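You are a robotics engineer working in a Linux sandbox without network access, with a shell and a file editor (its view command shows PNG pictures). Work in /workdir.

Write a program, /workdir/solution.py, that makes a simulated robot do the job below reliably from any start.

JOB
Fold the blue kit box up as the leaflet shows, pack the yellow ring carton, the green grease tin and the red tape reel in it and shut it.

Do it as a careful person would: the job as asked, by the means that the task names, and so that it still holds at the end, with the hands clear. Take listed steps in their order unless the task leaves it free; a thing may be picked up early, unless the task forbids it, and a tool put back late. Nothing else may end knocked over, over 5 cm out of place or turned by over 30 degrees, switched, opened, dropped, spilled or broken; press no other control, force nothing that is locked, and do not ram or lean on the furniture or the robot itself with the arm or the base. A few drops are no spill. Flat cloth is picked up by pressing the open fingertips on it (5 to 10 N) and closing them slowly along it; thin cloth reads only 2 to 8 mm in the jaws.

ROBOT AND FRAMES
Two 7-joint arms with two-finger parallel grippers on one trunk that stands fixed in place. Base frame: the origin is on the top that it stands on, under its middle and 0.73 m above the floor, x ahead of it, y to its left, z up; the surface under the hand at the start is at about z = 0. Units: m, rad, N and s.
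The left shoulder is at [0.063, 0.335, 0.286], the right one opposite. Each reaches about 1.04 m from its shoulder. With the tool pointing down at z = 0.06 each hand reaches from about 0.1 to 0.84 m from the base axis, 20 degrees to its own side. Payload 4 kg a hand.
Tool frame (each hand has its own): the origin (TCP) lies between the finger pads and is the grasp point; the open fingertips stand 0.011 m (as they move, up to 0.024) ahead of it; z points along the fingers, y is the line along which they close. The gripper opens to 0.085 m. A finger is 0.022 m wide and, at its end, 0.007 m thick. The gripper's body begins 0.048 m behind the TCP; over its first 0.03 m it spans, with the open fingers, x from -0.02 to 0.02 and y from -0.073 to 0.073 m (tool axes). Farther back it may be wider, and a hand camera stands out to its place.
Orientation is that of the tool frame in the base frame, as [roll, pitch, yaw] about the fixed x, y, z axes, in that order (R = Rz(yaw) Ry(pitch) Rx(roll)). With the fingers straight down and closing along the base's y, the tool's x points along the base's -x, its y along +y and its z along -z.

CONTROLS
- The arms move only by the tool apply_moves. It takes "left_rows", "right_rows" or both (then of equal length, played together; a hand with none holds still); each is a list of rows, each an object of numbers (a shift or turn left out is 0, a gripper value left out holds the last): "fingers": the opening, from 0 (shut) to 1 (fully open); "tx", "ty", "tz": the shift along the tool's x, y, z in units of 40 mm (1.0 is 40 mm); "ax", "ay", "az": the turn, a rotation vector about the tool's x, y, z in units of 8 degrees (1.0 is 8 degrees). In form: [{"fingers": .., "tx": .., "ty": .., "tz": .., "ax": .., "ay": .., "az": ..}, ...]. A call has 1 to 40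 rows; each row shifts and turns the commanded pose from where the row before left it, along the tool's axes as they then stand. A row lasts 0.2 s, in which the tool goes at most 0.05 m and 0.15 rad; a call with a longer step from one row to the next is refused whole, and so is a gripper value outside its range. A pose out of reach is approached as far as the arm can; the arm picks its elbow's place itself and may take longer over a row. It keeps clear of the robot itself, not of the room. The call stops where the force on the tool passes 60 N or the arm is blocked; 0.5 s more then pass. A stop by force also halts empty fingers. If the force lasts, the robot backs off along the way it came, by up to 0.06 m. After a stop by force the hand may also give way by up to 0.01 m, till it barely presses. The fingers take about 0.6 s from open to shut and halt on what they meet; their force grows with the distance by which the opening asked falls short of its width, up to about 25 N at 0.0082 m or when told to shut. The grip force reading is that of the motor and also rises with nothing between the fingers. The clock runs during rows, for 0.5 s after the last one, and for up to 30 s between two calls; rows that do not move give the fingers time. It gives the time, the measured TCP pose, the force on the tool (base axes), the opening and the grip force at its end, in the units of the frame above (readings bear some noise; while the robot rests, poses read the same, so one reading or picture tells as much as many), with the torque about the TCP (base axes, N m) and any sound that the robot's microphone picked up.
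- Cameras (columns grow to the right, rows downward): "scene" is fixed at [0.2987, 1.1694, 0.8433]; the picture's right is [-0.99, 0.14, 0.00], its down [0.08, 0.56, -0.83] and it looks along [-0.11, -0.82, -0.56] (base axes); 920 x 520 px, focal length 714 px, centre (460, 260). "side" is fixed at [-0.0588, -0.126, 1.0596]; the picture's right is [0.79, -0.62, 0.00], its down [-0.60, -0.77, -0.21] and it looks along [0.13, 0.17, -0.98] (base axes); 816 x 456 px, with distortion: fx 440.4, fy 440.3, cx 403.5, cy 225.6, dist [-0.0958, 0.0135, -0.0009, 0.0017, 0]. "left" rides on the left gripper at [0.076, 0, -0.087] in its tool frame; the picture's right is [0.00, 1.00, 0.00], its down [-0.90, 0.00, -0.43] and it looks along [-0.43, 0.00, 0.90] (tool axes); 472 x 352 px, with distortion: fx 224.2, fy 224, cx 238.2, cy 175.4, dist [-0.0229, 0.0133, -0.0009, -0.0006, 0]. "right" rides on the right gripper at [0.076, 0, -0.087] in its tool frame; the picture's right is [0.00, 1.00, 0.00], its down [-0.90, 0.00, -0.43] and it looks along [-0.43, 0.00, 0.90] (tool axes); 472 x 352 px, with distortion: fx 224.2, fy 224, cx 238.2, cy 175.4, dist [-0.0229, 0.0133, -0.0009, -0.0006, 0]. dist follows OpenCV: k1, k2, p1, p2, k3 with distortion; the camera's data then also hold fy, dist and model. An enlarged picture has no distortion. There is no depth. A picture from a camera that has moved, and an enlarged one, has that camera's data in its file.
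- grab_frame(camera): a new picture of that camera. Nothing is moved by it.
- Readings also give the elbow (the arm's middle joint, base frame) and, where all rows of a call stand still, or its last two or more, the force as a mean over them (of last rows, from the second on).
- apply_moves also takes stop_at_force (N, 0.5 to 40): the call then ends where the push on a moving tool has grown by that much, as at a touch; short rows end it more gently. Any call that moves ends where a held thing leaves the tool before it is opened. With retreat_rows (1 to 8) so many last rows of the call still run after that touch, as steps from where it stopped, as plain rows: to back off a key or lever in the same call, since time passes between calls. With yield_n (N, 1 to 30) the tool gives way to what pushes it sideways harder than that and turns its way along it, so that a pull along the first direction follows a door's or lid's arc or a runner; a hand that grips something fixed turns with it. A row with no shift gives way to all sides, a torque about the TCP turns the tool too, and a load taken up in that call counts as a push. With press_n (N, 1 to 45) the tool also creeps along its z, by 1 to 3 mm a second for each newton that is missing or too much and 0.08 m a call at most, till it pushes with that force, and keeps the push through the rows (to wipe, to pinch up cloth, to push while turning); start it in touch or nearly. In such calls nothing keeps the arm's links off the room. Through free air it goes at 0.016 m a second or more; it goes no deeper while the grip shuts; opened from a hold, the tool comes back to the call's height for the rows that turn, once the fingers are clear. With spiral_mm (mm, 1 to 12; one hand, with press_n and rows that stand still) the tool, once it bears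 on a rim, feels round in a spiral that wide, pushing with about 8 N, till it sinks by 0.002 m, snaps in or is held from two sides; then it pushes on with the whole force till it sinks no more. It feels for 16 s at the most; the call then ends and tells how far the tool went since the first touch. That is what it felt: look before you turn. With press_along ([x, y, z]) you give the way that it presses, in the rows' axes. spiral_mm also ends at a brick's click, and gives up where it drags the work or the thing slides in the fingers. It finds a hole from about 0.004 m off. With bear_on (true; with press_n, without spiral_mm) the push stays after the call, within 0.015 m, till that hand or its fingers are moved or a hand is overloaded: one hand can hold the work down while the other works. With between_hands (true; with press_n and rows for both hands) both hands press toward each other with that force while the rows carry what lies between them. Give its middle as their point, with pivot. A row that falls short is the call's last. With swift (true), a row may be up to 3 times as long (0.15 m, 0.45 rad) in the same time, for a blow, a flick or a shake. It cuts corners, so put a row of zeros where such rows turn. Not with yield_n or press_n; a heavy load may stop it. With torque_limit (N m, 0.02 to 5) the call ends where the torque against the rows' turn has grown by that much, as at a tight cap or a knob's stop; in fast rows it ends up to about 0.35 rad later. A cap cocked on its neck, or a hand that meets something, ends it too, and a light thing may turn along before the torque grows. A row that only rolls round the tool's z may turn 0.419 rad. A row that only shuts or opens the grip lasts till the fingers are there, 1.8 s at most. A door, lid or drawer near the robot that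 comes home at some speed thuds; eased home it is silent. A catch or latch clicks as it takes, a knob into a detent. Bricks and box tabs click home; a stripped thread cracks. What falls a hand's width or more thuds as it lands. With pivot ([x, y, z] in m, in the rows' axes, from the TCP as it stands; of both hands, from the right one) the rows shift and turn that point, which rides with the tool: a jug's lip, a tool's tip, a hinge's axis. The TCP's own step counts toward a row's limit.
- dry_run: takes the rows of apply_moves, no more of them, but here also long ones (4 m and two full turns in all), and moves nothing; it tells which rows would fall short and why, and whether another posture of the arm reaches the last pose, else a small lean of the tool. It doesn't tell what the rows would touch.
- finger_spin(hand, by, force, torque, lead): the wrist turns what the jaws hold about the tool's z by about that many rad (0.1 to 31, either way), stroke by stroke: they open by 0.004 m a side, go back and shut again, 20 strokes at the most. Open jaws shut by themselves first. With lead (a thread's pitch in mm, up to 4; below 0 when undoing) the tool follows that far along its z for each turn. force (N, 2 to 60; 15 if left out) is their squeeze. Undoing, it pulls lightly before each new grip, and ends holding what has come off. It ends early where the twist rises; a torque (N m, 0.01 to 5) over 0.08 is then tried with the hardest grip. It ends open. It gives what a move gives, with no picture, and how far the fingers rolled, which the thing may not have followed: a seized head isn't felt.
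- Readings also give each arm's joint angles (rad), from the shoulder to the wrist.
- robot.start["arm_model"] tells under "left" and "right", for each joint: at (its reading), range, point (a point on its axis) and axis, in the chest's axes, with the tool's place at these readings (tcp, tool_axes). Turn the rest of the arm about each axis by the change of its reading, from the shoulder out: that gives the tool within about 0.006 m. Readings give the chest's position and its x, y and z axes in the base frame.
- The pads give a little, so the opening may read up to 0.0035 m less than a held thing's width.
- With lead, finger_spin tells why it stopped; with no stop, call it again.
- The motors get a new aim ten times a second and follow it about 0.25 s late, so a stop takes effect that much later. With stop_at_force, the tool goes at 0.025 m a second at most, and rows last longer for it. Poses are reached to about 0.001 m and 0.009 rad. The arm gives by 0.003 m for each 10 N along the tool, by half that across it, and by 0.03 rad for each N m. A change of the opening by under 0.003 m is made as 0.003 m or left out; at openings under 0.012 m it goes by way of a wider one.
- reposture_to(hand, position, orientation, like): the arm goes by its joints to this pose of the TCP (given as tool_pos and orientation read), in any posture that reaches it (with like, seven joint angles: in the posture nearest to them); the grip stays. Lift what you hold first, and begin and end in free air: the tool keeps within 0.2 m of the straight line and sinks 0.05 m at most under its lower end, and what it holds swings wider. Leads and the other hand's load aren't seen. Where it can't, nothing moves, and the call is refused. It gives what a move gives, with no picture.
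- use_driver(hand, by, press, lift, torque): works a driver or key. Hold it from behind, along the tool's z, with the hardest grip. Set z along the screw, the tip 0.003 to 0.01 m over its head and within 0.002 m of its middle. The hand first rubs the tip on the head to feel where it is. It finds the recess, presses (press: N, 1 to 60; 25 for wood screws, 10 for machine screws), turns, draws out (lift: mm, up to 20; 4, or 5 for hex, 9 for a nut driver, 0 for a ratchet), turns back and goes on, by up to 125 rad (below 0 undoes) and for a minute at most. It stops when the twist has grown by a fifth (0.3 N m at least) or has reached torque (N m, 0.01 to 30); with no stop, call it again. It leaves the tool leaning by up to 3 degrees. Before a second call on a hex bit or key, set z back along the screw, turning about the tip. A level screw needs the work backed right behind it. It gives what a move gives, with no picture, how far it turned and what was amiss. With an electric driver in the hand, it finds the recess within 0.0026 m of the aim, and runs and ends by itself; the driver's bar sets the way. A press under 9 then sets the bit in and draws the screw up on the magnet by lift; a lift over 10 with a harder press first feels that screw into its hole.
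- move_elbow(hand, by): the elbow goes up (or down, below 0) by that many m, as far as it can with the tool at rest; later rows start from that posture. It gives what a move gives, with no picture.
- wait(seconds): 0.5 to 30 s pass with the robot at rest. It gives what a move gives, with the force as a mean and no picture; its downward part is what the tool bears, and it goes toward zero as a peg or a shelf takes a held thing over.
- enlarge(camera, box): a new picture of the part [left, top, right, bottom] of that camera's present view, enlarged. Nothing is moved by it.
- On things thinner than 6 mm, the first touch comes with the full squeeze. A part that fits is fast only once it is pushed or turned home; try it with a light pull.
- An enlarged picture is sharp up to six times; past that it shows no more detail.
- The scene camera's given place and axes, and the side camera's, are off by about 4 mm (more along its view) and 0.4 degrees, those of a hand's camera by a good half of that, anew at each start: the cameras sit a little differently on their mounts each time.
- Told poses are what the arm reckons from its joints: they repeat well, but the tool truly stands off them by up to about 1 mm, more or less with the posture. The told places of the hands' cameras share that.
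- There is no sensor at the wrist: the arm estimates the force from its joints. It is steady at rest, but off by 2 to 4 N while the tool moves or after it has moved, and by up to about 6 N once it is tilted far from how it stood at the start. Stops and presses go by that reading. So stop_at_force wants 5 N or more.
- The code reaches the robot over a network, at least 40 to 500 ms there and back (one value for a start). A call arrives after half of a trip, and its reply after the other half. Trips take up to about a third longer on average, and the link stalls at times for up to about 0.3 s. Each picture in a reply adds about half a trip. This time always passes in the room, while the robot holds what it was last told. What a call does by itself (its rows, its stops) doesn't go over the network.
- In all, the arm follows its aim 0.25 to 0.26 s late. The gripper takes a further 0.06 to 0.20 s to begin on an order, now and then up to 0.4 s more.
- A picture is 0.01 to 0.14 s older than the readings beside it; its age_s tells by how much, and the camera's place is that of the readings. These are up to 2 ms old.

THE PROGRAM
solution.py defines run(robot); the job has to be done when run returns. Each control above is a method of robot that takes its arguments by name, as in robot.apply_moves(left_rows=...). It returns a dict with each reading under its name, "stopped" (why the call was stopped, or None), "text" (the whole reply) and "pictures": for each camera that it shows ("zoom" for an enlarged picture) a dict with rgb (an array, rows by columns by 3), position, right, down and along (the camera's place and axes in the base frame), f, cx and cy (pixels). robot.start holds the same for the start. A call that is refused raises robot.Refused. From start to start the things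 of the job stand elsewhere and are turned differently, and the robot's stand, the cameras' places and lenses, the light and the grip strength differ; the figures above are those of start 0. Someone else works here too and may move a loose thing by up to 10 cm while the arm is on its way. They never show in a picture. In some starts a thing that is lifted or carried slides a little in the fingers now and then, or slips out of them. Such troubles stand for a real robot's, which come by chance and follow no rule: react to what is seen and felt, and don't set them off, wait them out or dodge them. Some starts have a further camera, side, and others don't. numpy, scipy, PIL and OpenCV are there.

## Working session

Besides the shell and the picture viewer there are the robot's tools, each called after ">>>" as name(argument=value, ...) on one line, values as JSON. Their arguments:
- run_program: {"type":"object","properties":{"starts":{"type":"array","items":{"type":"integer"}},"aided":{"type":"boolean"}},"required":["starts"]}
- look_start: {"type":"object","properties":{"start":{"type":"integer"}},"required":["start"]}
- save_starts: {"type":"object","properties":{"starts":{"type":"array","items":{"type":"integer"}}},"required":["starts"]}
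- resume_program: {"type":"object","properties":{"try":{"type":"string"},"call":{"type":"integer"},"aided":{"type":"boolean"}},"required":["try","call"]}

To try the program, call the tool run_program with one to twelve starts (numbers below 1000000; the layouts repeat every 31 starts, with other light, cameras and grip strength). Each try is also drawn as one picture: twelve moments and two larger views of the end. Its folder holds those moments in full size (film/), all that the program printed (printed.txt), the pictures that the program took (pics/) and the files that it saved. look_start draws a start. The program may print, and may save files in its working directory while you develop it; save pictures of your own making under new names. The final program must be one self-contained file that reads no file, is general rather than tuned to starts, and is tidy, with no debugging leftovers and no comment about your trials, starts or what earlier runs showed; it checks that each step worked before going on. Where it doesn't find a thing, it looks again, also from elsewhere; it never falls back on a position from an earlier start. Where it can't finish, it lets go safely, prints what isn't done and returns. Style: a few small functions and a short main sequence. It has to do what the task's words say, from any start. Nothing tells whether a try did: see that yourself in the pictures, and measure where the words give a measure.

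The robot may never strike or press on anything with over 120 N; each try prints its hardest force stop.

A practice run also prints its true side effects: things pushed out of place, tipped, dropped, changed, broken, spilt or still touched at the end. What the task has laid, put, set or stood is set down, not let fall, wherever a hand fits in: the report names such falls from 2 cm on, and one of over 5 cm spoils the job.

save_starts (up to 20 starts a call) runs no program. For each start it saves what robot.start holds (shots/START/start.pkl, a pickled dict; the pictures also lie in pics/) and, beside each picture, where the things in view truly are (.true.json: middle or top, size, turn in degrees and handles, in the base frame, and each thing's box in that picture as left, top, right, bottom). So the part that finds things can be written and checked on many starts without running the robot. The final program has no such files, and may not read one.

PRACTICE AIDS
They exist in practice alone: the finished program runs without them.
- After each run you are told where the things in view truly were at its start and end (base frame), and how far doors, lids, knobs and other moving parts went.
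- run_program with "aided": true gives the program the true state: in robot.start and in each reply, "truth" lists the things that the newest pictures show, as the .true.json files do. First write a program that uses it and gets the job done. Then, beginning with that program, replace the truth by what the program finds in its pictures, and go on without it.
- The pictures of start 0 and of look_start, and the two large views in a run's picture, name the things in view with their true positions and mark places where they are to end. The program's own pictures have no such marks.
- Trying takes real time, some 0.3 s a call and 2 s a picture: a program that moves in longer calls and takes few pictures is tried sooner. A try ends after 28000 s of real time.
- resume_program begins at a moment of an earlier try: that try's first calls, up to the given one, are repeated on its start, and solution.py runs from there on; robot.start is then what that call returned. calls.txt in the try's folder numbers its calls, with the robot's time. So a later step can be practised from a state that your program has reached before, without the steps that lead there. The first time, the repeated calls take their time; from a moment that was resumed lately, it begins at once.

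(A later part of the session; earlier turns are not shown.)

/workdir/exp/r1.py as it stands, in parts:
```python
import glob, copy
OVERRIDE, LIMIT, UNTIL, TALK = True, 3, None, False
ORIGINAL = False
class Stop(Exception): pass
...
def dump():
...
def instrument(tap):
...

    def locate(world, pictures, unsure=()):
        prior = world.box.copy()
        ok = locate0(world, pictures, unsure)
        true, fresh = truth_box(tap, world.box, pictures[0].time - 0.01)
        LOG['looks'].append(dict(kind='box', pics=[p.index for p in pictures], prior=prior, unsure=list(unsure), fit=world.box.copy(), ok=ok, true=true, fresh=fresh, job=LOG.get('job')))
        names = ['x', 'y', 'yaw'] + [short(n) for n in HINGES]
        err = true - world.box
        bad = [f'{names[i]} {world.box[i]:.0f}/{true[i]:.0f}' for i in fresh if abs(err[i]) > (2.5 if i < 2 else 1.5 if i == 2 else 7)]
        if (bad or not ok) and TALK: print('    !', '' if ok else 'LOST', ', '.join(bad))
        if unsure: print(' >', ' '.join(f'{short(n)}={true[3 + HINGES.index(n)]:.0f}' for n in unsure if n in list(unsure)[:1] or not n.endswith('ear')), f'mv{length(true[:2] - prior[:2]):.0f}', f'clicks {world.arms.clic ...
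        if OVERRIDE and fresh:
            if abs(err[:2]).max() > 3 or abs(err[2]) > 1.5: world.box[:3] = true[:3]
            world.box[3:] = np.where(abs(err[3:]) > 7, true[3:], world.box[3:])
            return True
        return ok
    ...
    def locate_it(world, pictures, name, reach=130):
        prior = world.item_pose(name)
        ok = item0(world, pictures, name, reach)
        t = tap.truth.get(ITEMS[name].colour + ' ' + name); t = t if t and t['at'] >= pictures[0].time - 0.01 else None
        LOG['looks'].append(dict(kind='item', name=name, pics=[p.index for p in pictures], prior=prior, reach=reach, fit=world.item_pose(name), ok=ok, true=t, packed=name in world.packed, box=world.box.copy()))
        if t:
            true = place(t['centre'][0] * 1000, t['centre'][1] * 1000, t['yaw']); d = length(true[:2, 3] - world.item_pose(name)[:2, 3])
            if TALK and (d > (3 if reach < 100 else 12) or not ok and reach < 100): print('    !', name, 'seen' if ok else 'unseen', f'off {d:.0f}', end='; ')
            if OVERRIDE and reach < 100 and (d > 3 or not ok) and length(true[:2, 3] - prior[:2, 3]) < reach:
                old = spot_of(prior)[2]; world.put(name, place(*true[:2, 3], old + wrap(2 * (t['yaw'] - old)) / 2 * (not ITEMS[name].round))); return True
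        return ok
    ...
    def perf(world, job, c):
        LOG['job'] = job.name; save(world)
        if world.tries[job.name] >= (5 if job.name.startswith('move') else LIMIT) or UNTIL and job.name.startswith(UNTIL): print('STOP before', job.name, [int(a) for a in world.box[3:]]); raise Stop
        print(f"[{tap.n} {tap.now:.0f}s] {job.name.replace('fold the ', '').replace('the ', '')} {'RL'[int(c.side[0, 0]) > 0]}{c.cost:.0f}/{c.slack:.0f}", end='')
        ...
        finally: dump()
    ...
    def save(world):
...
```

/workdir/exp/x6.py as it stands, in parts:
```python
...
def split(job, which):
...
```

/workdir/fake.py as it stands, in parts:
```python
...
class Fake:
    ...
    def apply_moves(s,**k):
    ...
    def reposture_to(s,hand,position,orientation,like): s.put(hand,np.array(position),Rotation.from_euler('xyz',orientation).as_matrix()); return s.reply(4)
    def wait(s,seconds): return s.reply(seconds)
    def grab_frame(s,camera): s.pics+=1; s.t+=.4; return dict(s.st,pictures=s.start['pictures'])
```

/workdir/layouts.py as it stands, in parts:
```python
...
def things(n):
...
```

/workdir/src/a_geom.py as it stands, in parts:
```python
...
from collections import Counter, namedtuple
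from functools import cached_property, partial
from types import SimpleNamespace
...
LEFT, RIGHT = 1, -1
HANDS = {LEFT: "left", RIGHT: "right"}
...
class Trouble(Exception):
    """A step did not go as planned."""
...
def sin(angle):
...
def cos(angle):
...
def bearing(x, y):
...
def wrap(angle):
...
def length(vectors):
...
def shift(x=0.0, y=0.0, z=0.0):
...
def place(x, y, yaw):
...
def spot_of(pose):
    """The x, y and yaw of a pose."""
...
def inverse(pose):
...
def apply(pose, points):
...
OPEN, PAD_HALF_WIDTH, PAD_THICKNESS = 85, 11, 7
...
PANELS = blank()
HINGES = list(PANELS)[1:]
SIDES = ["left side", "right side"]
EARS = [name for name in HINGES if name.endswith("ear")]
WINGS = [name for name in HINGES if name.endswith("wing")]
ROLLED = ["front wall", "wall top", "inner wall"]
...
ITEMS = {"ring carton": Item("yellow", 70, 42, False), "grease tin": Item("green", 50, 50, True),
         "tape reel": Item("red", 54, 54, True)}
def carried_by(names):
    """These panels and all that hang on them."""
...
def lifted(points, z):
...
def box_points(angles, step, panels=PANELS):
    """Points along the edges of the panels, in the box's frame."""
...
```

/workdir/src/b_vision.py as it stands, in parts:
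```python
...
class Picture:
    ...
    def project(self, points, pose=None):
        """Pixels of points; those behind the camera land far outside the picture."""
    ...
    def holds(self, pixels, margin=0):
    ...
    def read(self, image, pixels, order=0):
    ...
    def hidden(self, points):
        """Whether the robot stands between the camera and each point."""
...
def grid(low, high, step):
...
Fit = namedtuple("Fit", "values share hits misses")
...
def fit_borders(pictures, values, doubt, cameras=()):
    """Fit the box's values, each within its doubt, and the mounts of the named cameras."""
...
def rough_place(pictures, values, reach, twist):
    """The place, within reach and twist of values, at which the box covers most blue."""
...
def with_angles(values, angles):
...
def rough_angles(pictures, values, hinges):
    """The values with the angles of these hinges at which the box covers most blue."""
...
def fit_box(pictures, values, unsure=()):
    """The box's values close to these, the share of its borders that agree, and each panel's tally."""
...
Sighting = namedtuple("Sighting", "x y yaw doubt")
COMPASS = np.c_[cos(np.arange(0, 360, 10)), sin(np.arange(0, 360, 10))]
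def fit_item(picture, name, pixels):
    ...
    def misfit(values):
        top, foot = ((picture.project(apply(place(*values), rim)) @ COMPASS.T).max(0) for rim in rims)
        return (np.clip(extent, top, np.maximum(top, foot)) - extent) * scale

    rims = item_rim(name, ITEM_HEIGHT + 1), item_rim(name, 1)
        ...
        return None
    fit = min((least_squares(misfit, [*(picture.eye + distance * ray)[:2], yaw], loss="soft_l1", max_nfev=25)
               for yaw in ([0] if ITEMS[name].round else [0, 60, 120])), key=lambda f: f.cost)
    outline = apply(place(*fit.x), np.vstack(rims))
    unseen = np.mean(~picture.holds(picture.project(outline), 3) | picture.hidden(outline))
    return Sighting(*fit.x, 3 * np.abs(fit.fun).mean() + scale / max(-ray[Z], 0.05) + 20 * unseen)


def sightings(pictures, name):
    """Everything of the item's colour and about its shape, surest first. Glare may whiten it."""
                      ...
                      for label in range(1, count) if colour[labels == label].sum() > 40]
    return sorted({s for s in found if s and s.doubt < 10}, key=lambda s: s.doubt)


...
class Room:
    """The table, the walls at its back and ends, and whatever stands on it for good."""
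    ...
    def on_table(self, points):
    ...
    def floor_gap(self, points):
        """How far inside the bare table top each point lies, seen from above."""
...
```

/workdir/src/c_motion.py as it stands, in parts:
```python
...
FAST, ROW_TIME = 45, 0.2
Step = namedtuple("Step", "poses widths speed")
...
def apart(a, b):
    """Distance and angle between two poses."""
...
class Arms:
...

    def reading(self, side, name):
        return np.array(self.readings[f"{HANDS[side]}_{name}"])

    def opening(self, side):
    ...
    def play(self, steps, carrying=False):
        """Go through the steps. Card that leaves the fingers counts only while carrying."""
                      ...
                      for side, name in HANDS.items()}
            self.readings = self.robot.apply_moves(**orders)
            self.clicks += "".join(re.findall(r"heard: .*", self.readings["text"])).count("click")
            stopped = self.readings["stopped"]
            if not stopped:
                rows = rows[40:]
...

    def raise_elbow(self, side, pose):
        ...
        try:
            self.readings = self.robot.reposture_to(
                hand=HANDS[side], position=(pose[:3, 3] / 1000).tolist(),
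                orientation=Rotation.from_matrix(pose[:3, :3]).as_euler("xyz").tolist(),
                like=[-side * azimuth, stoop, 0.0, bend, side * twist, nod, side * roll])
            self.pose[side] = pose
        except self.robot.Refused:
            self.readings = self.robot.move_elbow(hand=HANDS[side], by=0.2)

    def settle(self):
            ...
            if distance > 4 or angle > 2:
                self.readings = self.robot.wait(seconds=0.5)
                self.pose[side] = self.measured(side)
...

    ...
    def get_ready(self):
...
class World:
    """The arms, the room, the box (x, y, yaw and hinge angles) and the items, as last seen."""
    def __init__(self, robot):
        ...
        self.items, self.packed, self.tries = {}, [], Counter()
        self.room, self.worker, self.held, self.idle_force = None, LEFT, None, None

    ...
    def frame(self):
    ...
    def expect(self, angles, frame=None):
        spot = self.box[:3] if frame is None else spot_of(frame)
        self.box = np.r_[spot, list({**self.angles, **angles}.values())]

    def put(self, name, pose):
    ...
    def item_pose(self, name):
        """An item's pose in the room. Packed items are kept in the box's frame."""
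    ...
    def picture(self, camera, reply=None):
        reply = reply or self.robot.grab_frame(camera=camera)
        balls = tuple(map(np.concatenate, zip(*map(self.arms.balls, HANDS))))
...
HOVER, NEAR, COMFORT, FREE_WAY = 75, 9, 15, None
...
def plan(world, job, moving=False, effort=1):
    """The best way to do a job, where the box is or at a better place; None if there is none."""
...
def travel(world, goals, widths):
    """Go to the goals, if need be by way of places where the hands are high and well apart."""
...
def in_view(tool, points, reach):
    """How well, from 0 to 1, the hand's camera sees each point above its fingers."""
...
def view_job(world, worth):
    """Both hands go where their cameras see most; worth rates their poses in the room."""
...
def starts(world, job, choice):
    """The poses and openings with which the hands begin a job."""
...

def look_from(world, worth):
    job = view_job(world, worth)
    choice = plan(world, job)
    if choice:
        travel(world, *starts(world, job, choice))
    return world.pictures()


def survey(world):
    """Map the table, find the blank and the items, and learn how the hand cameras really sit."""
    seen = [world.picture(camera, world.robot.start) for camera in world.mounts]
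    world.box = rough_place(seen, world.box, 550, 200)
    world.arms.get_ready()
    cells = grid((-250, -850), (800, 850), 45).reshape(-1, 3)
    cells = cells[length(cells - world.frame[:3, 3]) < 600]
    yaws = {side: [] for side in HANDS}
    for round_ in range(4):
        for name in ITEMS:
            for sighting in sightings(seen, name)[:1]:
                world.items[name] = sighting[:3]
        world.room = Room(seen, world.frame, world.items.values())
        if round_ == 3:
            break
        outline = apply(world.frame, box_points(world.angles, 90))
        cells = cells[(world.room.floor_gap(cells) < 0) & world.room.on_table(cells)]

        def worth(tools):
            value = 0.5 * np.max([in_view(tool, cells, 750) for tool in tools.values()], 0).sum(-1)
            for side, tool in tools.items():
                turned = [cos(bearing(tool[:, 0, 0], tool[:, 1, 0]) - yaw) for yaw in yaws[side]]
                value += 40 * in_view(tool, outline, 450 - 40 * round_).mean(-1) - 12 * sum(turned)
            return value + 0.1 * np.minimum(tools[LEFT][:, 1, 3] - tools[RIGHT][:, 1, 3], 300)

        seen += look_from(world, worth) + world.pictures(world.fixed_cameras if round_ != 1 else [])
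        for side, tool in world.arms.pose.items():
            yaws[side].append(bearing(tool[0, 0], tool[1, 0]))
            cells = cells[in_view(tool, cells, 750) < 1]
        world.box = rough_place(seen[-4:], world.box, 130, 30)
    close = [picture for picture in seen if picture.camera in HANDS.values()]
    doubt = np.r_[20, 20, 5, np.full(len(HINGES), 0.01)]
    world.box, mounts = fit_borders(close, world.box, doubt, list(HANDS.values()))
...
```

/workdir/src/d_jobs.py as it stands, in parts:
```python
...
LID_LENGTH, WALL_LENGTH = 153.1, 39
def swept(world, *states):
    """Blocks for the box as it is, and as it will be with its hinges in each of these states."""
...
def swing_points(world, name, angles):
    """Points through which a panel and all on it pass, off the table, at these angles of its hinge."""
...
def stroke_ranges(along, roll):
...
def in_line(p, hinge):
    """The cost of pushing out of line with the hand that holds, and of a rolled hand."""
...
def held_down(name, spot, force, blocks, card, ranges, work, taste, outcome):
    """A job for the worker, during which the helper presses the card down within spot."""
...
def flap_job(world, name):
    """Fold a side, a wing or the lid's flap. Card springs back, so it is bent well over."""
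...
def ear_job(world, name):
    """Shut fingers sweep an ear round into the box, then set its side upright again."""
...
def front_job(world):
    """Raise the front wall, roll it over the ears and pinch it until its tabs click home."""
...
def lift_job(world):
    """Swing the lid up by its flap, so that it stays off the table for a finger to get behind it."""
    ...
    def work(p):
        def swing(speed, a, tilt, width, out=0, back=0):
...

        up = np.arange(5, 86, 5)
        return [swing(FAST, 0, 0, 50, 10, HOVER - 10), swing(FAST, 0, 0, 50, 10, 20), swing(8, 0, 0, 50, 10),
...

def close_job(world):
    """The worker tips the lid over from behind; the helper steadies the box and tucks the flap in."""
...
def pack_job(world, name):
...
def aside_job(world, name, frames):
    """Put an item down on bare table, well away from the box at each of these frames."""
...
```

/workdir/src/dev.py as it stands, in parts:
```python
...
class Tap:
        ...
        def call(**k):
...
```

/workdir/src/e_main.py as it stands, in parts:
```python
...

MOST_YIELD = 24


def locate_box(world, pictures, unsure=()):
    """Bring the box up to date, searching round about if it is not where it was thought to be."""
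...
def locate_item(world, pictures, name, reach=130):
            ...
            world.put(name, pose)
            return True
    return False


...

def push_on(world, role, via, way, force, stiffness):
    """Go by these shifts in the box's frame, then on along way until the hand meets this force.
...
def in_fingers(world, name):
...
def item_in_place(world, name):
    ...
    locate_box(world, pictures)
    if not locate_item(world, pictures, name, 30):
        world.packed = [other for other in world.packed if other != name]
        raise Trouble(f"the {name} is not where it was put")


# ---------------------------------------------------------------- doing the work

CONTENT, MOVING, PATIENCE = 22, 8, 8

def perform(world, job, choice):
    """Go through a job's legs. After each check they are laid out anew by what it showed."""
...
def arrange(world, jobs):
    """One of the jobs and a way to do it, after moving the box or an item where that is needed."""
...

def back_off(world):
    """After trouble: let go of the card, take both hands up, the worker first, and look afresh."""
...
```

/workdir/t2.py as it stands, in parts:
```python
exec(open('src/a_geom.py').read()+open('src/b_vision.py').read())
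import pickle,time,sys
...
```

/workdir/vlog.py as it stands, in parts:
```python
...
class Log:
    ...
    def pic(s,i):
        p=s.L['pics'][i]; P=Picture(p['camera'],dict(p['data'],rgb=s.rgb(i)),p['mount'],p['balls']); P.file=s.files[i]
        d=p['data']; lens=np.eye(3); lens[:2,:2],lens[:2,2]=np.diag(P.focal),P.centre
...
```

```bash
cd /workdir; cat layouts.py | head -20; python - <<'E'
from layouts import things
for n in (0,3,8): 
    for k,t in things(n).items():
        if any(w in k for w in ('carton','tin','reel')) or n==0 and 'kit box' not in k: print(n,k,t['centre'],t['size'])
E
cat > i2.py <<'E'
from vlog import *
from layouts import things
cases=[c for c in pickle.load(open('v/items.pkl','rb')) if c[1]>=14]
for f in sorted(glob.glob('runs/*/log.pkl')):
    r=f[5:-8]; L=pickle.load(open(f,'rb'))
    if 'from' in L or len(L['pics'])<10 or not L['pics'][0]['first']: continue
    T=things(int(r.split('start')[1])%31); n0=min([l['pics'][0] for l in L['looks']]+[len(L['pics'])])
    for j in range(n0):
        for n,it in ITEMS.items():
            t=T.get(it.colour+' '+n)
            if t: cases.append((r,j,n,t['centre'][0]*1000,t['centre'][1]*1000,t['yaw'],9,False,999,None))
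pickle.dump(cases,open('v/items.pkl','wb')); print(len(cases),len({c[0] for c in cases}))
E
python i2.py; python - <<'E'
s=open('/workdir/vlog.py').read()
s=s.replace("p['mount'],p['balls'])","[q for q in s.L['pics'] if q['camera']==p['camera']][-1]['mount'],p['balls'])")
open('/workdir/vlog.py','w').write(s)
E
time (python i1.py 0 & python i1.py 1; wait); python i1s.py
```

```text
import json,glob,numpy as np,cv2
def things(n):
    out={}
    for f in sorted(glob.glob(f'/workdir/shots/{n}/pics/*.true.json')):
        for t in json.load(open(f))['things']: out.setdefault(t['name'],t)
    return out
half=np.array([(0,-163.5),(76,-163.5),(79,-127.5),(108,-127.5),(119,-108),(120.5,78),(119,105),(108,124),(77,124),(107.5,162),(107.5,255),(77,270),(60,304),(0,304)])/1000
OUT=np.vstack([half,half[::-1]*[-1,1]])
def R2(d): a=np.radians(d); return np.array([[np.cos(a),-np.sin(a)],[np.sin(a),np.cos(a)]])
if __name__=='__main__':
    S=200; W,H=290,230
    big=np.full((H*6,W*6,3),255,np.uint8)
    for n in range(31):
        im=big[(n//6)*H:(n//6+1)*H,(n%6)*W:(n%6+1)*W]
        px=lambda p:np.round(np.c_[W/2-np.atleast_2d(p)[:,1]*S,H-70-np.atleast_2d(p)[:,0]*S]).astype(np.int32)
        T=things(n); b=T['blue kit box']
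        cv2.fillPoly(im,[px(OUT@R2(b['yaw']).T+b['centre'][:2])],(200,130,80)); cv2.circle(im,tuple(px(b['centre'][:2])[0].tolist()),2,(0,0,0),-1)
        l=T.get('leaflet')
        if l: cv2.polylines(im,[px(np.array([(-.21,-.0965),(.21,-.0965),(.21,.0965),(-.21,.0965)])@R2(l['yaw']).T+l['centre'][:2])],True,(0,0,0))
        for k,c in (('yellow ring carton',(0,200,220)),('green grease tin',(0,160,0)),('red tape reel',(0,0,220))):
0 yellow ring carton [0.239, 0.406, 0.009] [0.07, 0.042, 0.018]
0 green grease tin [0.045, -0.195, 0.009] [0.05, 0.05, 0.018]
0 red tape reel [0.17, -0.266, 0.009] [0.054, 0.053, 0.017]
0 leaflet [0.489, 0.033, 0.133] [0.42, 0.193, 0.265]
0 white wheel adapter [0.295, 0.7, 0.03] [0.072, 0.072, 0.06]
3 yellow ring carton [-0.007, -0.235, 0.009] [0.07, 0.042, 0.018]
3 green grease tin [0.348, -0.586, 0.009] [0.05, 0.05, 0.018]
3 red tape reel [0.452, -0.605, 0.009] [0.054, 0.053, 0.017]
8 yellow ring carton [0.186, 0.325, 0.009] [0.07, 0.042, 0.018]
8 green grease tin [0.176, -0.363, 0.009] [0.05, 0.05, 0.018]
8 red tape reel [0.038, -0.222, 0.009] [0.054, 0.053, 0.017]
2489 28
ring carton 841 fully in view 18 err pct [1.3 2.4 3. ] doubt [2.  4.1 4.1] yaw [0.7 1.1 1.5]
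   bad []
   doubt 0 3 true 45 [ 2.9 11.1 11.1] false [] 0
   doubt 3 4 true 33 [4.6 6.8 7.5] false [] 0
   doubt 4 5 true 23 [ 3.  11.2 12.6] false [] 0
   doubt 5 7 true 47 [ 3.1 16.4 17. ] false [] 0
   doubt 7 10 true 19 [ 3.5  7.5 11.9] false [] 0
grease tin 814 fully in view 31 err pct [2.9 5.5 7.1] doubt [3.2 4.2 4.3] yaw [56.3 86.5 89.3]
   bad [(1449, 345, 5, 2.9), (1971, 366, 6, 3.2), (2181, 384, 6, 3.7), (1977, 355, 8, 5.0), (2187, 357, 7, 4.2)]
   doubt 0 3 true 18 [3.2 9.7 9.9] false [] 0
   doubt 3 4 true 45 [3.8 8.1 9.7] false [] 0
   doubt 4 5 true 29 [ 3.8  7.2 18.4] false [] 0
   doubt 5 7 true 35 [ 4.6 10.7 28.1] false [] 0
   doubt 7 10 true 18 [ 6.1 13.3 14.4] false [] 0
tape reel 834 fully in view 36 err pct [1.7 5.  8.5] doubt [2.9 4.6 7.8] yaw [37.3 53.1 61.1]
   bad [(538, 440, 5, 3.9), (1096, 412, 11, 7.4), (1285, 437, 8, 8.3), (1291, 437, 9, 7.8), (1600, 392, 5, 2.9), (1936, 324, 4, 5.4)]
   doubt 0 3 true 46 [ 2.9 12.7 12.9] false [] 0
   doubt 3 4 true 49 [4.8 6.  6.6] false [] 0
   doubt 4 5 true 49 [ 4.1 24.  24.1] false [] 0
   doubt 5 7 true 24 [ 6.1 10.5 11.7] false [] 0
   doubt 7 10 true 15 [ 1.9 10.4 11.6] false [] 0
real	1m1.025s
user	1m22.705s
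sys	0m1.068s
```

```bash
cd /workdir; python - <<'E'
s=open('src/b_vision.py').read()
s=s.replace('''        top, foot = ((picture.project(apply(place(*values), rim)) @ COMPASS.T).max(0) for rim in rims)
        return (np.clip(extent, top, np.maximum(top, foot)) - extent) * scale
''','''        *spot, blur = values
        top, foot = ((picture.project(apply(place(*spot), rim)) @ COMPASS.T).max(0) + blur for rim in rims)
        return np.r_[np.clip(extent, top, np.maximum(top, foot)) - extent, 1.5 * blur] * scale
''').replace("[:2], yaw], loss","[:2], yaw, 0], loss").replace("outline = apply(place(*fit.x),","outline = apply(place(*fit.x[:3]),").replace("return Sighting(*fit.x, 3 * np.abs(fit.fun).mean() + scale / max(-ray[Z], 0.05) + 20 * unseen)","return Sighting(*fit.x[:3], 3 * np.abs(fit.fun).mean() + (1 + max(abs(fit.x[3]) - 1, 0)) * scale / max(-ray[Z], 0.05)\n                    + 20 * unseen)")
open('src/b_vision.py','w').write(s)
E
time (python i1.py 0 & python i1.py 1; wait); python i1s.py; python - <<'E'
import pickle,numpy as np
R=sum([pickle.load(open(f'/workdir/v/res{i}.pkl','rb')) for i in (0,1)],[]); C=pickle.load(open('/workdir/v/items.pkl','rb'))
for a in R:
    if a[5]<100: print(a[0],C[a[0]][:3],f'vis {a[2]:.2f}',a[4],[(round(s[0],1),round(s[2],1)) for s in a[6]][:2])
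# best sighting per survey
import collections
B=collections.defaultdict(list)
for a in R:
    if a[5]==999: B[C[a[0]][0],a[1]]+=a[6]
print([(k,min([(round(s[2],1),round(s[0])) for s in v],default=None)) for k,v in B.items() if not v or min(v,key=lambda s:s[2])[0]>8 or min(s[2] for s in v)>5])
E
```

```text
ring carton 841 fully in view 18 err pct [1.1 2.2 3. ] doubt [1.6 3.8 3.8] yaw [0.7 0.9 1.1]
   bad []
   doubt 0 3 true 65 [ 3.8 11.3 11.6] false [] 0
   doubt 3 4 true 32 [ 5.8 12.6 13.2] false [] 0
   doubt 4 5 true 34 [ 2.2 18.5 19.7] false [] 0
   doubt 5 7 true 21 [2.7 8.7 9.3] false [] 0
   doubt 7 10 true 16 [ 4.1 11.7 11.9] false [(1394, 603)] 1
grease tin 814 fully in view 31 err pct [2.1 4.7 5.2] doubt [2.3 2.9 3.6] yaw [57.1 86.1 87.8]
   bad [(1449, 345, 4, 2.3), (1971, 366, 5, 2.4), (2181, 384, 5, 2.8), (1977, 355, 5, 4.0), (2187, 357, 5, 2.9)]
   doubt 0 3 true 72 [ 2.7  7.1 10.7] false [] 0
   doubt 3 4 true 32 [ 3.6 10.2 15.9] false [] 0
   doubt 4 5 true 14 [ 2.5 25.8 25.8] false [] 0
   doubt 5 7 true 14 [ 3.8 10.8 12.4] false [] 0
   doubt 7 10 true 20 [ 3.9 17.6 17.6] false [] 0
tape reel 834 fully in view 36 err pct [1.7 5.  5.4] doubt [2.5 4.1 6.8] yaw [37.3 47.9 57.1]
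   bad [(538, 440, 5, 3.8), (1096, 412, 6, 6.3), (1285, 437, 5, 7.0), (1291, 437, 5, 6.9), (1600, 392, 5, 2.8)]
   doubt 0 3 true 71 [ 4.4  7.1 12.5] false [] 0
   doubt 3 4 true 40 [3.6 7.5 7.8] false [] 0
   doubt 4 5 true 49 [ 4.3 24.4 24.6] false [] 0
   doubt 5 7 true 14 [5.8 6.2 6.3] false [] 0
   doubt 7 10 true 10 [ 2.6 10.2 13. ] false [(1618, 1224), (1630, 1225)] 2
211 ('055_start15', 33, 'tape reel') vis 0.00 False []
544 ('058_start8', 81, 'ring carton') vis 1.00 True [(np.float64(3.5), np.float64(1.4)), (np.float64(3.5), np.float64(1.4))]
549 ('058_start8', 88, 'tape reel') vis 1.00 False [(np.float64(3.1), np.float64(1.1)), (np.float64(3.1), np.float64(1.1))]
551 ('058_start8', 92, 'tape reel') vis 1.00 True [(np.float64(1.7), np.float64(1.3)), (np.float64(1.7), np.float64(1.3))]
719 ('069_start11', 29, 'grease tin') vis 1.00 False [(np.float64(0.9), np.float64(1.1))]
848 ('088_start11', 21, 'ring carton') vis 1.00 False [(np.float64(1.1), np.float64(1.5)), (np.float64(1.1), np.float64(1.5))]
849 ('088_start11', 24, 'ring carton') vis 1.00 False [(np.float64(2.0), np.float64(1.7)), (np.float64(1.8), np.float64(2.1))]
850 ('088_start11', 25, 'ring carton') vis 0.00 False []
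1008 ('088_start2', 17, 'ring carton') vis 1.00 False [(np.float64(1.2), np.float64(1.6))]
1245 ('088_start6', 41, 'ring carton') vis 1.00 False [(np.float64(0.2), np.float64(1.4)), (np.float64(0.2), np.float64(1.4))]
210 ('055_start15', 30, 'tape reel') vis 1.00 False [(np.float64(2.7), np.float64(1.1)), (np.float64(2.6), np.float64(1.1))]
212 ('055_start15', 34, 'tape reel') vis 1.00 False [(np.float64(0.9), np.float64(1.2))]
543 ('058_start8', 78, 'ring carton') vis 1.00 False [(np.float64(1.8), np.float64(1.4))]
545 ('058_start8', 82, 'ring carton') vis 0.56 True []
546 ('058_start8', 83, 'grease tin') vis 1.00 False [(np.float64(1.4), np.float64(1.7))]
547 ('058_start8', 86, 'grease tin') vis 0.75 True [(np.float64(2.8), np.float64(9.7)), (np.float64(2.8), np.float64(9.7))]
548 ('058_start8', 87, 'grease tin') vis 1.00 True [(np.float64(1.4), np.float64(1.2))]
550 ('058_start8', 91, 'tape reel') vis 1.00 True [(np.float64(1.5), np.float64(2.4))]
718 ('069_start11', 26, 'grease tin') vis 1.00 False [(np.float64(1.1), np.float64(1.3))]
720 ('069_start11', 30, 'grease tin') vis 1.00 False []
841 ('088_start11', 18, 'ring carton') vis 1.00 False [(np.float64(0.8), np.float64(1.6))]
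1007 ('088_start2', 14, 'ring carton') vis 1.00 False [(np.float64(1.1), np.float64(1.3)), (np.float64(1.1), np.float64(1.3))]
1009 ('088_start2', 18, 'ring carton') vis 0.00 False []
1244 ('088_start6', 38, 'ring carton') vis 1.00 False [(np.float64(0.8), np.float64(1.2)), (np.float64(0.8), np.float64(1.2))]
1246 ('088_start6', 42, 'ring carton') vis 0.00 False []
[(('055_start12', 'ring carton'), (np.float64(2.3), 11)), (('055_start12', 'grease tin'), (np.float64(3.7), 16)), (('058_start12', 'ring carton'), (np.float64(2.3), 11)), (('058_start12', 'grease tin'), (np.float64(3.7), 16)), (('058_start4', 'grease tin'), (np.float64(6.6), 12)), (('058_start8', 'tape reel'), (np.float64(2.8), 12)), (('066_start4', 'grease tin'), (np.float64(6.6), 12)), (('066_start9', 'ring carton'), (np.float64(3.6), 9)), (('069_start11', 'ring carton'), (np.float64(2.6), 11)), (('069_start14', 'grease tin'), None), (('069_start5', 'ring carton'), (np.float64(3.5), 13)), (('069_start5', 'grease tin'), (np.float64(2.6), 10)), (('080_start11', 'ring carton'), (np.float64(2.6), 11)), (('080_start14', 'grease tin'), None), (('080_start5', 'ring carton'), (np.float64(3.5), 13)), (('080_start5', 'grease tin'), (np.float64(2.6), 10)), (('088_start11', 'ring carton'), (np.float64(2.6), 11)), (('088_start14', 'grease tin'), None), (('088_start2', 'grease tin'), (np.float64(3.4), 10)), (('088_start2', 'tape reel'), (np.float64(7.9), 10)), (('088_start5', 'ring carton'), (np.float64(3.5), 13)), (('088_start5', 'grease tin'), (np.float64(2.6), 10))]
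real	1m4.201s
user	1m27.864s
sys	0m1.084s
```

```bash
cd /workdir; python - <<'E'
from vlog import *
from layouts import things
tiles=[]
for r,n in (('088_start14','grease tin'),('088_start2','tape reel'),('066_start4','grease tin')):
    G=Log(r); t=things(int(r.split('start')[1]))[ITEMS[n].colour+' '+n]; c=np.array([t['centre']])*1000; print(r,c,G.L['states'][0]['world']['items'],G.L['states'][0]['world']['box'][:3]); row=[]
    for j in range(14):
        P=G.pic(j); px=P.project(c)
        if not P.holds(px,0)[0]: continue
        s=100*P.focal[0]/length(c[0]-P.eye); M=np.array([[100/s,0,100-100/s*px[0,0]],[0,100/s,100-100/s*px[0,1]]])
        im=cv2.warpAffine(P.show,M,(200,200)); cv2.putText(im,f'{j} {P.camera} {P.hidden(c)[0]}',(2,12),0,.45,(255,255,255)); row.append(im)
    tiles.append(np.hstack((row+[np.zeros((200,200,3),np.uint8)]*9)[:9]))
Image.fromarray(np.vstack(tiles)).save('v/a.png')
E
```

```text
088_start14 [[  98. -570.    9.]] {'ring carton': (np.float64(137.38819155031112), np.float64(153.32671105964076), np.float64(138.90084297019854)), 'tape reel': (np.float64(-2.076995117878986), np.float64(-468.43432243163187), np.float64(0.10352527229158759)), 'grease tin': (np.float64(98.59388180476488), np.float64(-576.1649249295712), np.float64(26.267806091339203))} [ 149.1 -143.1 -183.5]
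088_start2 [[ 276. -556.    9.]] {'ring carton': (np.float64(175.3727503116128), np.float64(60.984147850345096), np.float64(-0.030786370863658142)), 'grease tin': (np.float64(155.8613516358594), np.float64(-641.8072155862343), np.float64(0.18790587183930071)), 'tape reel': (np.float64(281.76890933239883), np.float64(-548.1822989991371), np.float64(-2.04428854835302))} [ 106.6 -169.6 -195.8]
066_start4 [[ 261. -333.    9.]] {'ring carton': (np.float64(286.7225212442736), np.float64(413.8433859957055), np.float64(71.9022352150959)), 'grease tin': (np.float64(265.90776760471647), np.float64(-338.2115272031623), np.float64(-13.245234375031671)), 'tape reel': (np.float64(46.36382223564249), np.float64(-207.31359323406795), np.float64(-6.622251431284202))} [207.3 164.3 149.3]
```

View /workdir/v/a.png

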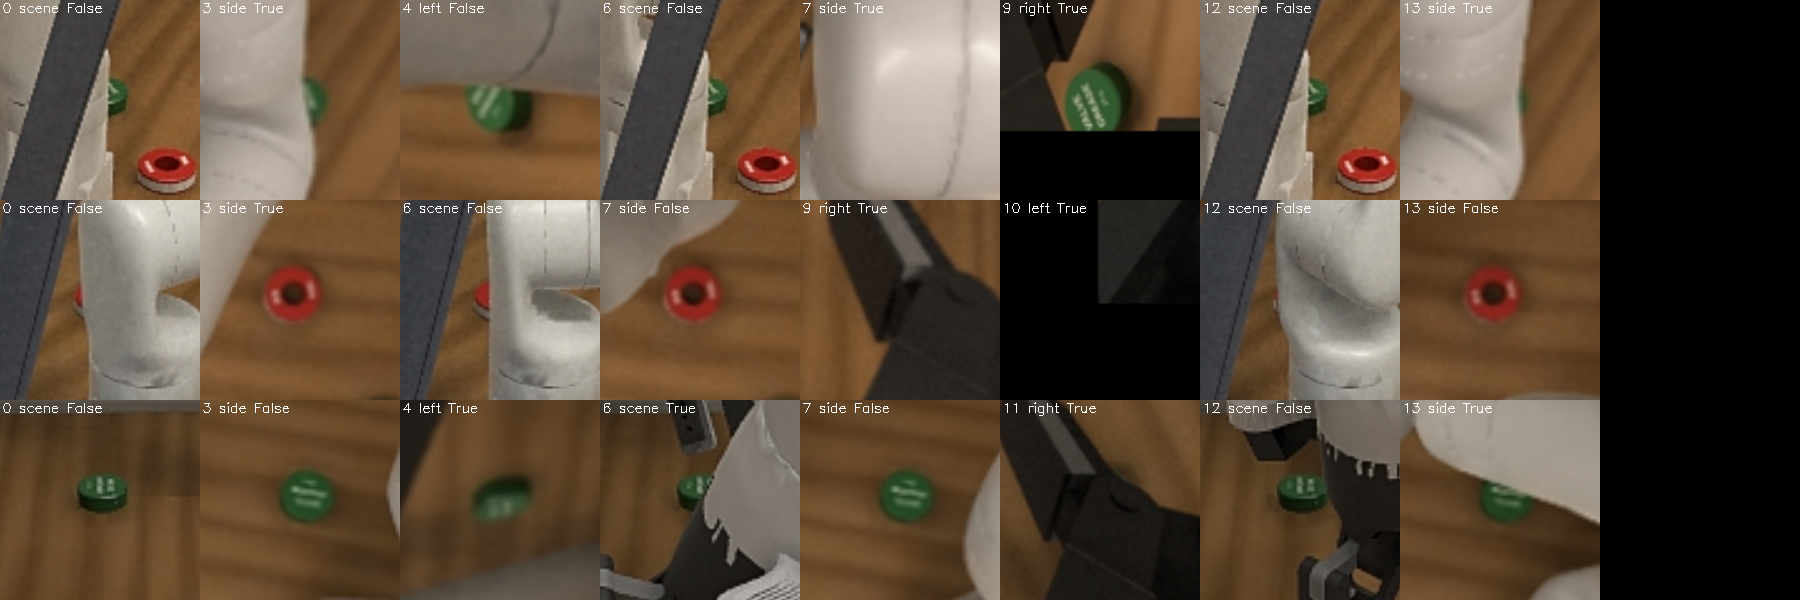

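```bash
cd /workdir; python - <<'E'
s=open('src/b_vision.py').read()
s=s.replace("if s and s.doubt < 10}","if s and s.doubt < 35}")
open('src/b_vision.py','w').write(s)

s=open('src/c_motion.py').read()
s=s.replace('''    def reading(self, side, name):''','''    def call(self, control, **arguments):
        reply = getattr(self.robot, control)(**arguments)
        self.clicks += "".join(re.findall(r"heard: .*", reply["text"])).count("click")
        self.readings = {**self.readings, **reply}
        return reply

    def reading(self, side, name):''')
s=s.replace('''            self.readings = self.robot.apply_moves(**orders)
            self.clicks += "".join(re.findall(r"heard: .*", self.readings["text"])).count("click")
            stopped = self.readings["stopped"]
''','''            stopped = self.call("apply_moves", **orders)["stopped"]
''')
s=s.replace('''            self.readings = self.robot.reposture_to(
                hand=HANDS[side], position=(pose[:3, 3] / 1000).tolist(),
                orientation=Rotation.from_matrix(pose[:3, :3]).as_euler("xyz").tolist(),
                like=[-side * azimuth, stoop, 0.0, bend, side * twist, nod, side * roll])
''','''            self.call("reposture_to", hand=HANDS[side], position=(pose[:3, 3] / 1000).tolist(),
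                      orientation=Rotation.from_matrix(pose[:3, :3]).as_euler("xyz").tolist(),
                      like=[-side * azimuth, stoop, 0.0, bend, side * twist, nod, side * roll])
''')
s=s.replace('self.readings = self.robot.move_elbow(hand=HANDS[side], by=0.2)','self.call("move_elbow", hand=HANDS[side], by=0.2)')
s=s.replace('self.readings = self.robot.wait(seconds=0.5)','self.call("wait", seconds=0.5)')
s=s.replace('reply = reply or self.robot.grab_frame(camera=camera)','reply = reply or self.arms.call("grab_frame", camera=camera)')
s=s.replace('''        spot = self.box[:3] if frame is None else spot_of(frame)
        self.box = np.r_[spot, list({**self.angles, **angles}.values())]
''','''        self.box = with_angles(self.box, angles)
        if frame is not None:
            self.box[:3] = spot_of(frame)
''')
a=s.index('def look_from')
s=s[:a]+'''def look_from(world, worth):
    job = view_job(world, worth)
    choice = plan(world, job)
    if choice:
        with suppress(Trouble):
            travel(world, *starts(world, job, choice))
    return world.pictures()


def survey(world):
    """Map the table, find the blank and the items, and learn how the hand cameras really sit."""
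    seen = fresh = [world.picture(camera, world.robot.start) for camera in world.mounts]
    world.box = rough_place(seen, world.box, 550, 200)
    world.arms.get_ready()
    cells = grid((-300, -900), (850, 900), 45).reshape(-1, 3)
    viewed, yaws, doubts = np.zeros(len(cells)), {side: [] for side in HANDS}, dict.fromkeys(ITEMS, np.inf)

    def worth(tools):
        def best_view(points, reach):
            return np.max([in_view(tool, points, reach) for tool in tools.values()], 0)

        value = best_view(cells[unknown], 750) @ 0.5 ** (1 + 2 * viewed[unknown])
        value += 25 * best_view(hints, 330).sum(-1)
        for side, tool in tools.items():
            turned = [cos(bearing(tool[:, 0, 0], tool[:, 1, 0]) - yaw) for yaw in yaws[side]]
            value += blank_first * 40 * in_view(tool, outline, 450 - 40 * round_).mean(-1) - 12 * sum(turned)
        return value + 0.1 * np.minimum(tools[LEFT][:, 1, 3] - tools[RIGHT][:, 1, 3], 300)

    for round_ in range(10):
        for name in ITEMS:
            for sighting in sightings(fresh, name)[:1]:
                if sighting.doubt < doubts[name]:
                    world.items[name], doubts[name] = sighting[:3], sighting.doubt
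        world.room = Room(seen, world.frame, world.items.values())
        blank_first = round_ < 3
        if not blank_first:
            close = [picture for picture in seen if picture.camera in HANDS.values()]
            doubt = np.r_[20, 20, 5, np.full(len(HINGES), 0.01)]
            world.box, mounts = fit_borders(close[:8], world.box, doubt, list(HANDS.values()))
            world.mounts.update(mounts)
            if max(doubts.values()) < 8:
                return
        outline = apply(world.frame, box_points(world.angles, 90))
        unknown = (world.room.floor_gap(cells) < 0) & world.room.on_table(cells)
        unknown &= length(cells - world.frame[:3, 3]) < (600 if blank_first else 1000)
        hints = np.reshape([(*world.items[name][:2], 0) for name in world.items if doubts[name] > 8], (-1, 3))
        fresh = look_from(world, worth) + world.pictures(world.fixed_cameras if round_ != 1 else [])
        seen = seen + fresh
        for side, tool in world.arms.pose.items():
            yaws[side].append(bearing(tool[0, 0], tool[1, 0]))
            viewed += in_view(tool, cells, 750) == 1
        if blank_first:
            world.box = rough_place(seen[-4:], world.box, 130, 30)
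    if len(world.items) < len(ITEMS):
        raise Trouble("not found: " + ", ".join(set(ITEMS) - set(world.items)))
'''
open('src/c_motion.py','w').write(s)
s=open('src/a_geom.py').read()
s=s.replace("from functools","from contextlib import suppress\nfrom functools")
open('src/a_geom.py','w').write(s)

s=open('src/e_main.py').read()
a=s.index('def locate_box'); b=s.index('def push_on')
s=s[:a]+'''def locate_box(world, pictures, guess=None, unsure=(), hinges=False):
    """Bring the box up to date, and with hinges also those of them that don't look as expected."""
    fit = fit_box(pictures, world.box if guess is None else guess, unsure)
    for group in HINGE_GROUPS * hinges:
        if fit.share > 0.3 and any(fit.misses[name] > max(fit.hits[name], 6) for name in carried_by(group)):
            other = fit_box(pictures, rough_angles(pictures, fit.values, group), group)
            fit = other if other.share > fit.share + 0.01 else fit
    if fit.share > 0.6:
        world.box = fit.values
        return fit


def locate_item(world, pictures, name, reach=130):
    """Bring an item up to date from the surest sighting within reach of where it was."""
    pose = world.item_pose(name)
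    for seen in sightings(pictures, name):
        distance = length(pose[:2, 3] - seen[:2])
        if distance < reach and seen.doubt < (11 if distance < 20 and reach < 50 else 5):
            old_yaw = bearing(pose[0, 0], pose[1, 0])
            pose = place(seen.x, seen.y, old_yaw + wrap(2 * (seen.yaw - old_yaw)) / 2 * (not ITEMS[name].round))
            world.put(name, pose)
            return True
    return False


def look_at(world, points, reach=400):
    """Pictures of these points from new places."""
    old = dict(world.arms.pose)

    def worth(tools):
        return sum(30 * in_view(tool, points, reach).mean(-1) - 4 * tool[:, :2, 0] @ old[side][:2, 0]
                   for side, tool in tools.items())

    return look_from(world, worth)


def observe(world, expected=(), moved_to=None):
    """See what has become of the box, from other places too if the first look does not tell."""
    world.expect(dict(expected), moved_to)
    pictures, wanted = world.pictures(), carried_by(list(expected)[:1] or ["base"])
    for looks_left in range(3, -1, -1):
        fit = locate_box(world, pictures, None, expected, True)
        if not fit:
            guess = rough_place(pictures + world.pictures(world.fixed_cameras), world.box, 220 - 30 * looks_left, 45)
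            fit = locate_box(world, pictures, guess, expected, True)
        if fit and (sum(fit.hits[name] for name in wanted) >= 8 or looks_left < 2):
            for name in set(world.items) - set(world.packed) - {world.held}:
                locate_item(world, pictures, name)
            return
        pictures = look_at(world, apply(world.frame, box_points(world.angles, 120, wanted if fit else PANELS)))
    raise Trouble("the box is not to be seen")


def find_item(world, name):
    """Look for an item round where it was, and then farther afield."""
    for attempt in range(6):
        ring = lifted(COMPASS[::4] * (90 + 60 * max(attempt - 2, 0)) + world.item_pose(name)[:2, 3], 0)
        pictures = look_at(world, ring, 380 + 40 * attempt) if attempt else world.pictures()
        if locate_item(world, pictures + world.pictures(world.fixed_cameras * (attempt > 0)), name, 160 + 200 * attempt):
            x, y, yaw = spot_of(inverse(world.frame) @ world.item_pose(name))
            if name not in world.packed and (abs(np.array([x, y])) < 70).all():
                world.packed.append(name)
                world.items[name] = x, y, yaw
            return
    raise Trouble(f"the {name} is not to be seen")


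def still_there(world, frame):
    if not locate_box(world, world.pictures()):
        raise Trouble("the box is not as it was")
    distance, angle = apart(np.reshape(frame, (4, 4)), world.frame)
    if distance > 15 or angle > 5:
        raise Trouble("the box has moved")


def item_still_there(world, name):
    world.sought = name
    if not locate_item(world, world.pictures([HANDS[world.worker]]), name, 22):
        raise Trouble(f"the {name} is not where it was")


'''+s[b:]
s=s.replace('MOST_YIELD = 24\n','MOST_YIELD = 24\nHINGE_GROUPS = [ROLLED, ["back wall", "lid"], *([name] for name in SIDES + EARS + WINGS + ["lid flap"])]\n')
s=s.replace('''    if not locate_item(world, pictures, name, 30):
        world.packed = [other for other in world.packed if other != name]
        raise Trouble(f"the {name} is not where it was put")
''','''    if not locate_item(world, pictures, name, 30):
        pose = world.item_pose(name)
        world.packed = [other for other in world.packed if other != name]
        world.put(name, pose)
        raise Trouble(f"the {name} is not where it was put")
    world.sought = None
''')
a=s.index('def back_off')
s=s[:a]+'''def let_go(world):
    """Let go of the card and take both hands up, the worker first."""
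    arms = world.arms
    if world.held and not in_fingers(world, world.held):
        world.put(world.held, arms.pose[world.worker])
        world.held = None
    for side in (world.worker, -world.worker):
        pose, width = arms.pose[side], arms.width[side]
        if side == world.worker and not world.held:
            width = min(max(width, arms.opening(side)) + 8, OPEN)
        with suppress(Trouble):
            arms.play([Step({}, {side: width}, FAST)] * 2
                      + [Step({side: shift(z=max(0, HOVER + 10 - pose[2, 3])) @ pose}, {}, 15)])


def recover(world):
    """After trouble: let go and look afresh."""
    let_go(world)
    look_at(world, apply(world.frame, box_points(world.angles, 120)))
    observe(world)
    if world.sought and not world.held:
        find_item(world, world.sought)
        world.sought = None


def lid_height(angles):
    return WALL_LENGTH * sin(angles["back wall"]) + LID_LENGTH * sin(angles["back wall"] + angles["lid"])


def next_jobs(world):
    """The jobs that may come next in the leaflet's order, going by how the box now stands."""
    def short(names, angle):
        return [name for name in names if angles[name] < angle - 4 * min(world.tries[f"fold the {name}"], 3)]

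    angles = world.angles
    if world.held:
        return [aside_job(world, world.held, world.frame[None])]
    clicked = world.arms.clicks >= 2 or world.tries["fold the front wall"] > 2
    if not clicked or angles["front wall"] < 75 or angles["wall top"] + angles["inner wall"] < 150:
        return ([flap_job(world, name) for name in short(SIDES, 84)]
                or [ear_job(world, name) for name in short(EARS, 78)] or [front_job(world)])
    if lid_height(angles) < 48 and angles["lid"] < 45:
        return ([flap_job(world, name) for name in short(WINGS, 82)]
                or [flap_job(world, name) for name in short(["lid flap"], 40)] or [lift_job(world)])
    return ([pack_job(world, name) for name in ITEMS if name not in world.packed][:1]
            or ([close_job(world)] if angles["back wall"] + angles["lid"] < 172 else []))


def work(world):
    """Do one job after another until none is left."""
    troubled = False
    while world.tries["get past trouble"] < MOST_TROUBLE:
        try:
            if troubled:
                recover(world)
            troubled, jobs = False, next_jobs(world)
            if not jobs:
                return
            if world.tries[jobs[0].name] >= PATIENCE:
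                break
            perform(world, *arrange(world, jobs))
        except Trouble as trouble:
            print("Trouble:", str(trouble)[:110])
            world.tries["get past trouble"] += 1
            troubled = True
    raise Trouble(f"could not {jobs[0].name}")


def run(robot):
    world = World(robot)
    try:
        survey(world)
        work(world)
        print("The box is folded, packed and shut.")
    except Trouble as trouble:
        let_go(world)
        print(f"Not done: {trouble}; that and the steps after it are left.")
'''
s=s.replace("CONTENT, MOVING, PATIENCE = 22, 8, 8","CONTENT, MOVING, PATIENCE, MOST_TROUBLE = 22, 8, 8, 20")
open('src/e_main.py','w').write(s)
s=open('src/c_motion.py').read()
s=s.replace("self.room, self.worker, self.held, self.idle_force = None, LEFT, None, None","self.room, self.worker, self.held, self.sought, self.idle_force = None, LEFT, None, None, None")
open('src/c_motion.py','w').write(s)

s=open('exp/r1.py').read()
s=s.replace("OVERRIDE, LIMIT, UNTIL, TALK = True, 3, None, False","OVERRIDE, LIMIT, UNTIL, TALK = False, 4, None, True")
s=s.replace("reply = reply or self.robot.grab_frame(camera=camera)","reply = reply or self.arms.call('grab_frame', camera=camera)")
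s=s.replace("""    def locate(world, pictures, unsure=()):
        prior = world.box.copy()
        ok = locate0(world, pictures, unsure)""","""    def locate(world, pictures, guess=None, unsure=(), hinges=False):
        prior = world.box.copy()
        ok = locate0(world, pictures, guess, unsure, hinges)""").replace("ok=ok, true=true","ok=ok and ok.share, true=true")
s=s.replace("if abs(err[i]) > (2.5 if i < 2 else 1.5 if i == 2 else 7)]","if abs(err[i]) > (3 if i < 2 else 1.5 if i == 2 else 7) and names[i] not in ('wt', 'iw') and not (names[i].endswith('e') and true[i] < 0)]")
s=s.replace("print('    !', '' if ok else 'LOST', ', '.join(bad))","print(' !' + ('' if ok else 'LOST'), ','.join(bad[:4]), end=';')")
s=s.replace("if unsure: print(' >',","if unsure and ok: print(' >',").replace("print('    !', name,","print(' !', name,").replace("d > (3 if reach < 100 else 12)","d > (4 if reach < 100 else 15) and ok")
s=s.replace("            return True\n        return ok\n    G['locate_box']","            return ok or Fit(world.box, 1, dict.fromkeys(PANELS, 9), {})\n        return ok\n    G['locate_box']")
s=s.replace("(5 if job.name.startswith('move') else LIMIT)","(14 if job.name.startswith('move') else LIMIT)")
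open('exp/r1.py','w').write(s)
E
python - <<'E'
import pickle
print([k for k in pickle.load(open('/workdir/shots/0/start.pkl','rb'))])
E
cat fake.py | head -60
```

```text
['stopped', 'text', 'time', 'left_tool_pos', 'left_orientation', 'left_ft_force', 'left_wrist_torque', 'left_opening', 'left_grasp_force', 'left_joint angles', 'left_elbow', 'right_tool_pos', 'right_orientation', 'right_ft_force', 'right_wrist_torque', 'right_opening', 'right_grasp_force', 'right_joint angles', 'right_elbow', 'chest position', 'chest axes', 'pictures', 'arm_model']
import pickle,numpy as np
from scipy.spatial.transform import Rotation
class Fake:
    class Refused(Exception): pass
    def __init__(s,n,G,drop=()):
        s.G=G; s.start=pickle.load(open(f'/workdir/shots/{n}/start.pkl','rb')); s.st=dict(s.start); s.t=0; s.calls=0; s.pics=0
        for k in drop: s.start['pictures'].pop(k,None)
    def put(s,h,p,R):
        side=1 if h=='left' else -1; T=s.G['shift'](*p*1000); T[:3,:3]=R
        s.st[h+'_tool_pos']=p; s.st[h+'_orientation']=Rotation.from_matrix(R).as_euler('xyz'); s.st[h+'_elbow']=s.G['elbow_place'](s.G['joints'](T,side),side)/1000
    def reply(s,dt): s.t+=dt; s.calls+=1; s.st['time']=s.t; return dict(s.st,stopped=None,text='')
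    def apply_moves(s,**k):
        for h in('left','right'):
            p=np.array(s.st[h+'_tool_pos']); R=Rotation.from_euler('xyz',s.st[h+'_orientation']).as_matrix()
            for r in k.get(h+'_rows',[]):
                t=np.array([r['tx'],r['ty'],r['tz']])*.04; a=np.radians([r['ax'],r['ay'],r['az']])*8
                assert np.linalg.norm(t)<=.05 and np.linalg.norm(a)<=.15
                p=p+R@t; R=R@Rotation.from_rotvec(a).as_matrix(); s.st[h+'_opening']=r['fingers']*.085
            s.put(h,p,R)
        return s.reply(.8+.2*len(k['left_rows']))
    def reposture_to(s,hand,position,orientation,like): s.put(hand,np.array(position),Rotation.from_euler('xyz',orientation).as_matrix()); return s.reply(4)
    def wait(s,seconds): return s.reply(seconds)
    def grab_frame(s,camera): s.pics+=1; s.t+=.4; return dict(s.st,pictures=s.start['pictures'])
```

```bash
cd /workdir; python - <<'E'
s=open('src/d_jobs.py').read()
a=s.index("        up = np.arange(5, 86, 5)"); b=s.index("def close_job")
s=s[:a]+'''        low = world.angles["back wall"] + 0.8 * world.angles["lid"]
        up = np.linspace(low, 85, 18)[1:]
        return [swing(FAST, low, 0, 50, 10, HOVER - 10), swing(FAST, low, 0, 50, 10, 20), swing(8, low, 0, 50, 10),
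                swing(8, [low] * 4, 0, np.array([35, 20, 3, 0]), np.array([7, 4, 0, 0])), swing(8, low, 0, 0),
                swing(25, up, (up - low) * 21 / (85 - low), 0), swing(35, (75, 60, 45, 30), 21, 0),
                swing(8, (30, 30), 21, 50), swing(FAST, 30, 21, 50, back=60)._replace(pause=1.5)]

    return held_down("raise the lid", ((-50, 50), (-50, 30)), 22,
                     swept(world, {"back wall": 45}, {"back wall": 85, "lid flap": 30}),
                     swing_points(world, "back wall", (3, 15, 30, 50, 70, 85)), stroke_ranges(35, 15), work,
                     lambda p: 0.3 * in_line(p, hinge) + (p.roll / 10) ** 2, {"back wall": 25, "lid": 3})


'''+s[b:]
open('src/d_jobs.py','w').write(s)
E
./mk2 exp/r1.py; python -c "import ast;ast.parse(open('/workdir/solution.py').read())"; timeout 300 python t4.py 8
```

```text
8 sim 550 cpu 40 move:L1/16[245, 2, -173] ls:L15/3 move:L14/6[291, 151, 157] set:L8/15 move:R8/2[408, 412, 135] rs:L2/3 lfe:L2/15 rfe:L2/13 lbe:R3/14 rbe:L7/4 fw:L2/4 fw:L1/17 fw:L0/17 llw:R3/7 move:L1/18[472, 400, 74] rlw:L2/6 move:L1/29[479, 398, 136] lf:R3/11 move:L4/11[331, 225, 146] raise:R2/14 pack:L1/17 pack:L4/9 pack:R16/6 move:L3/21[304, 226, 178] shut:R2/7
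```

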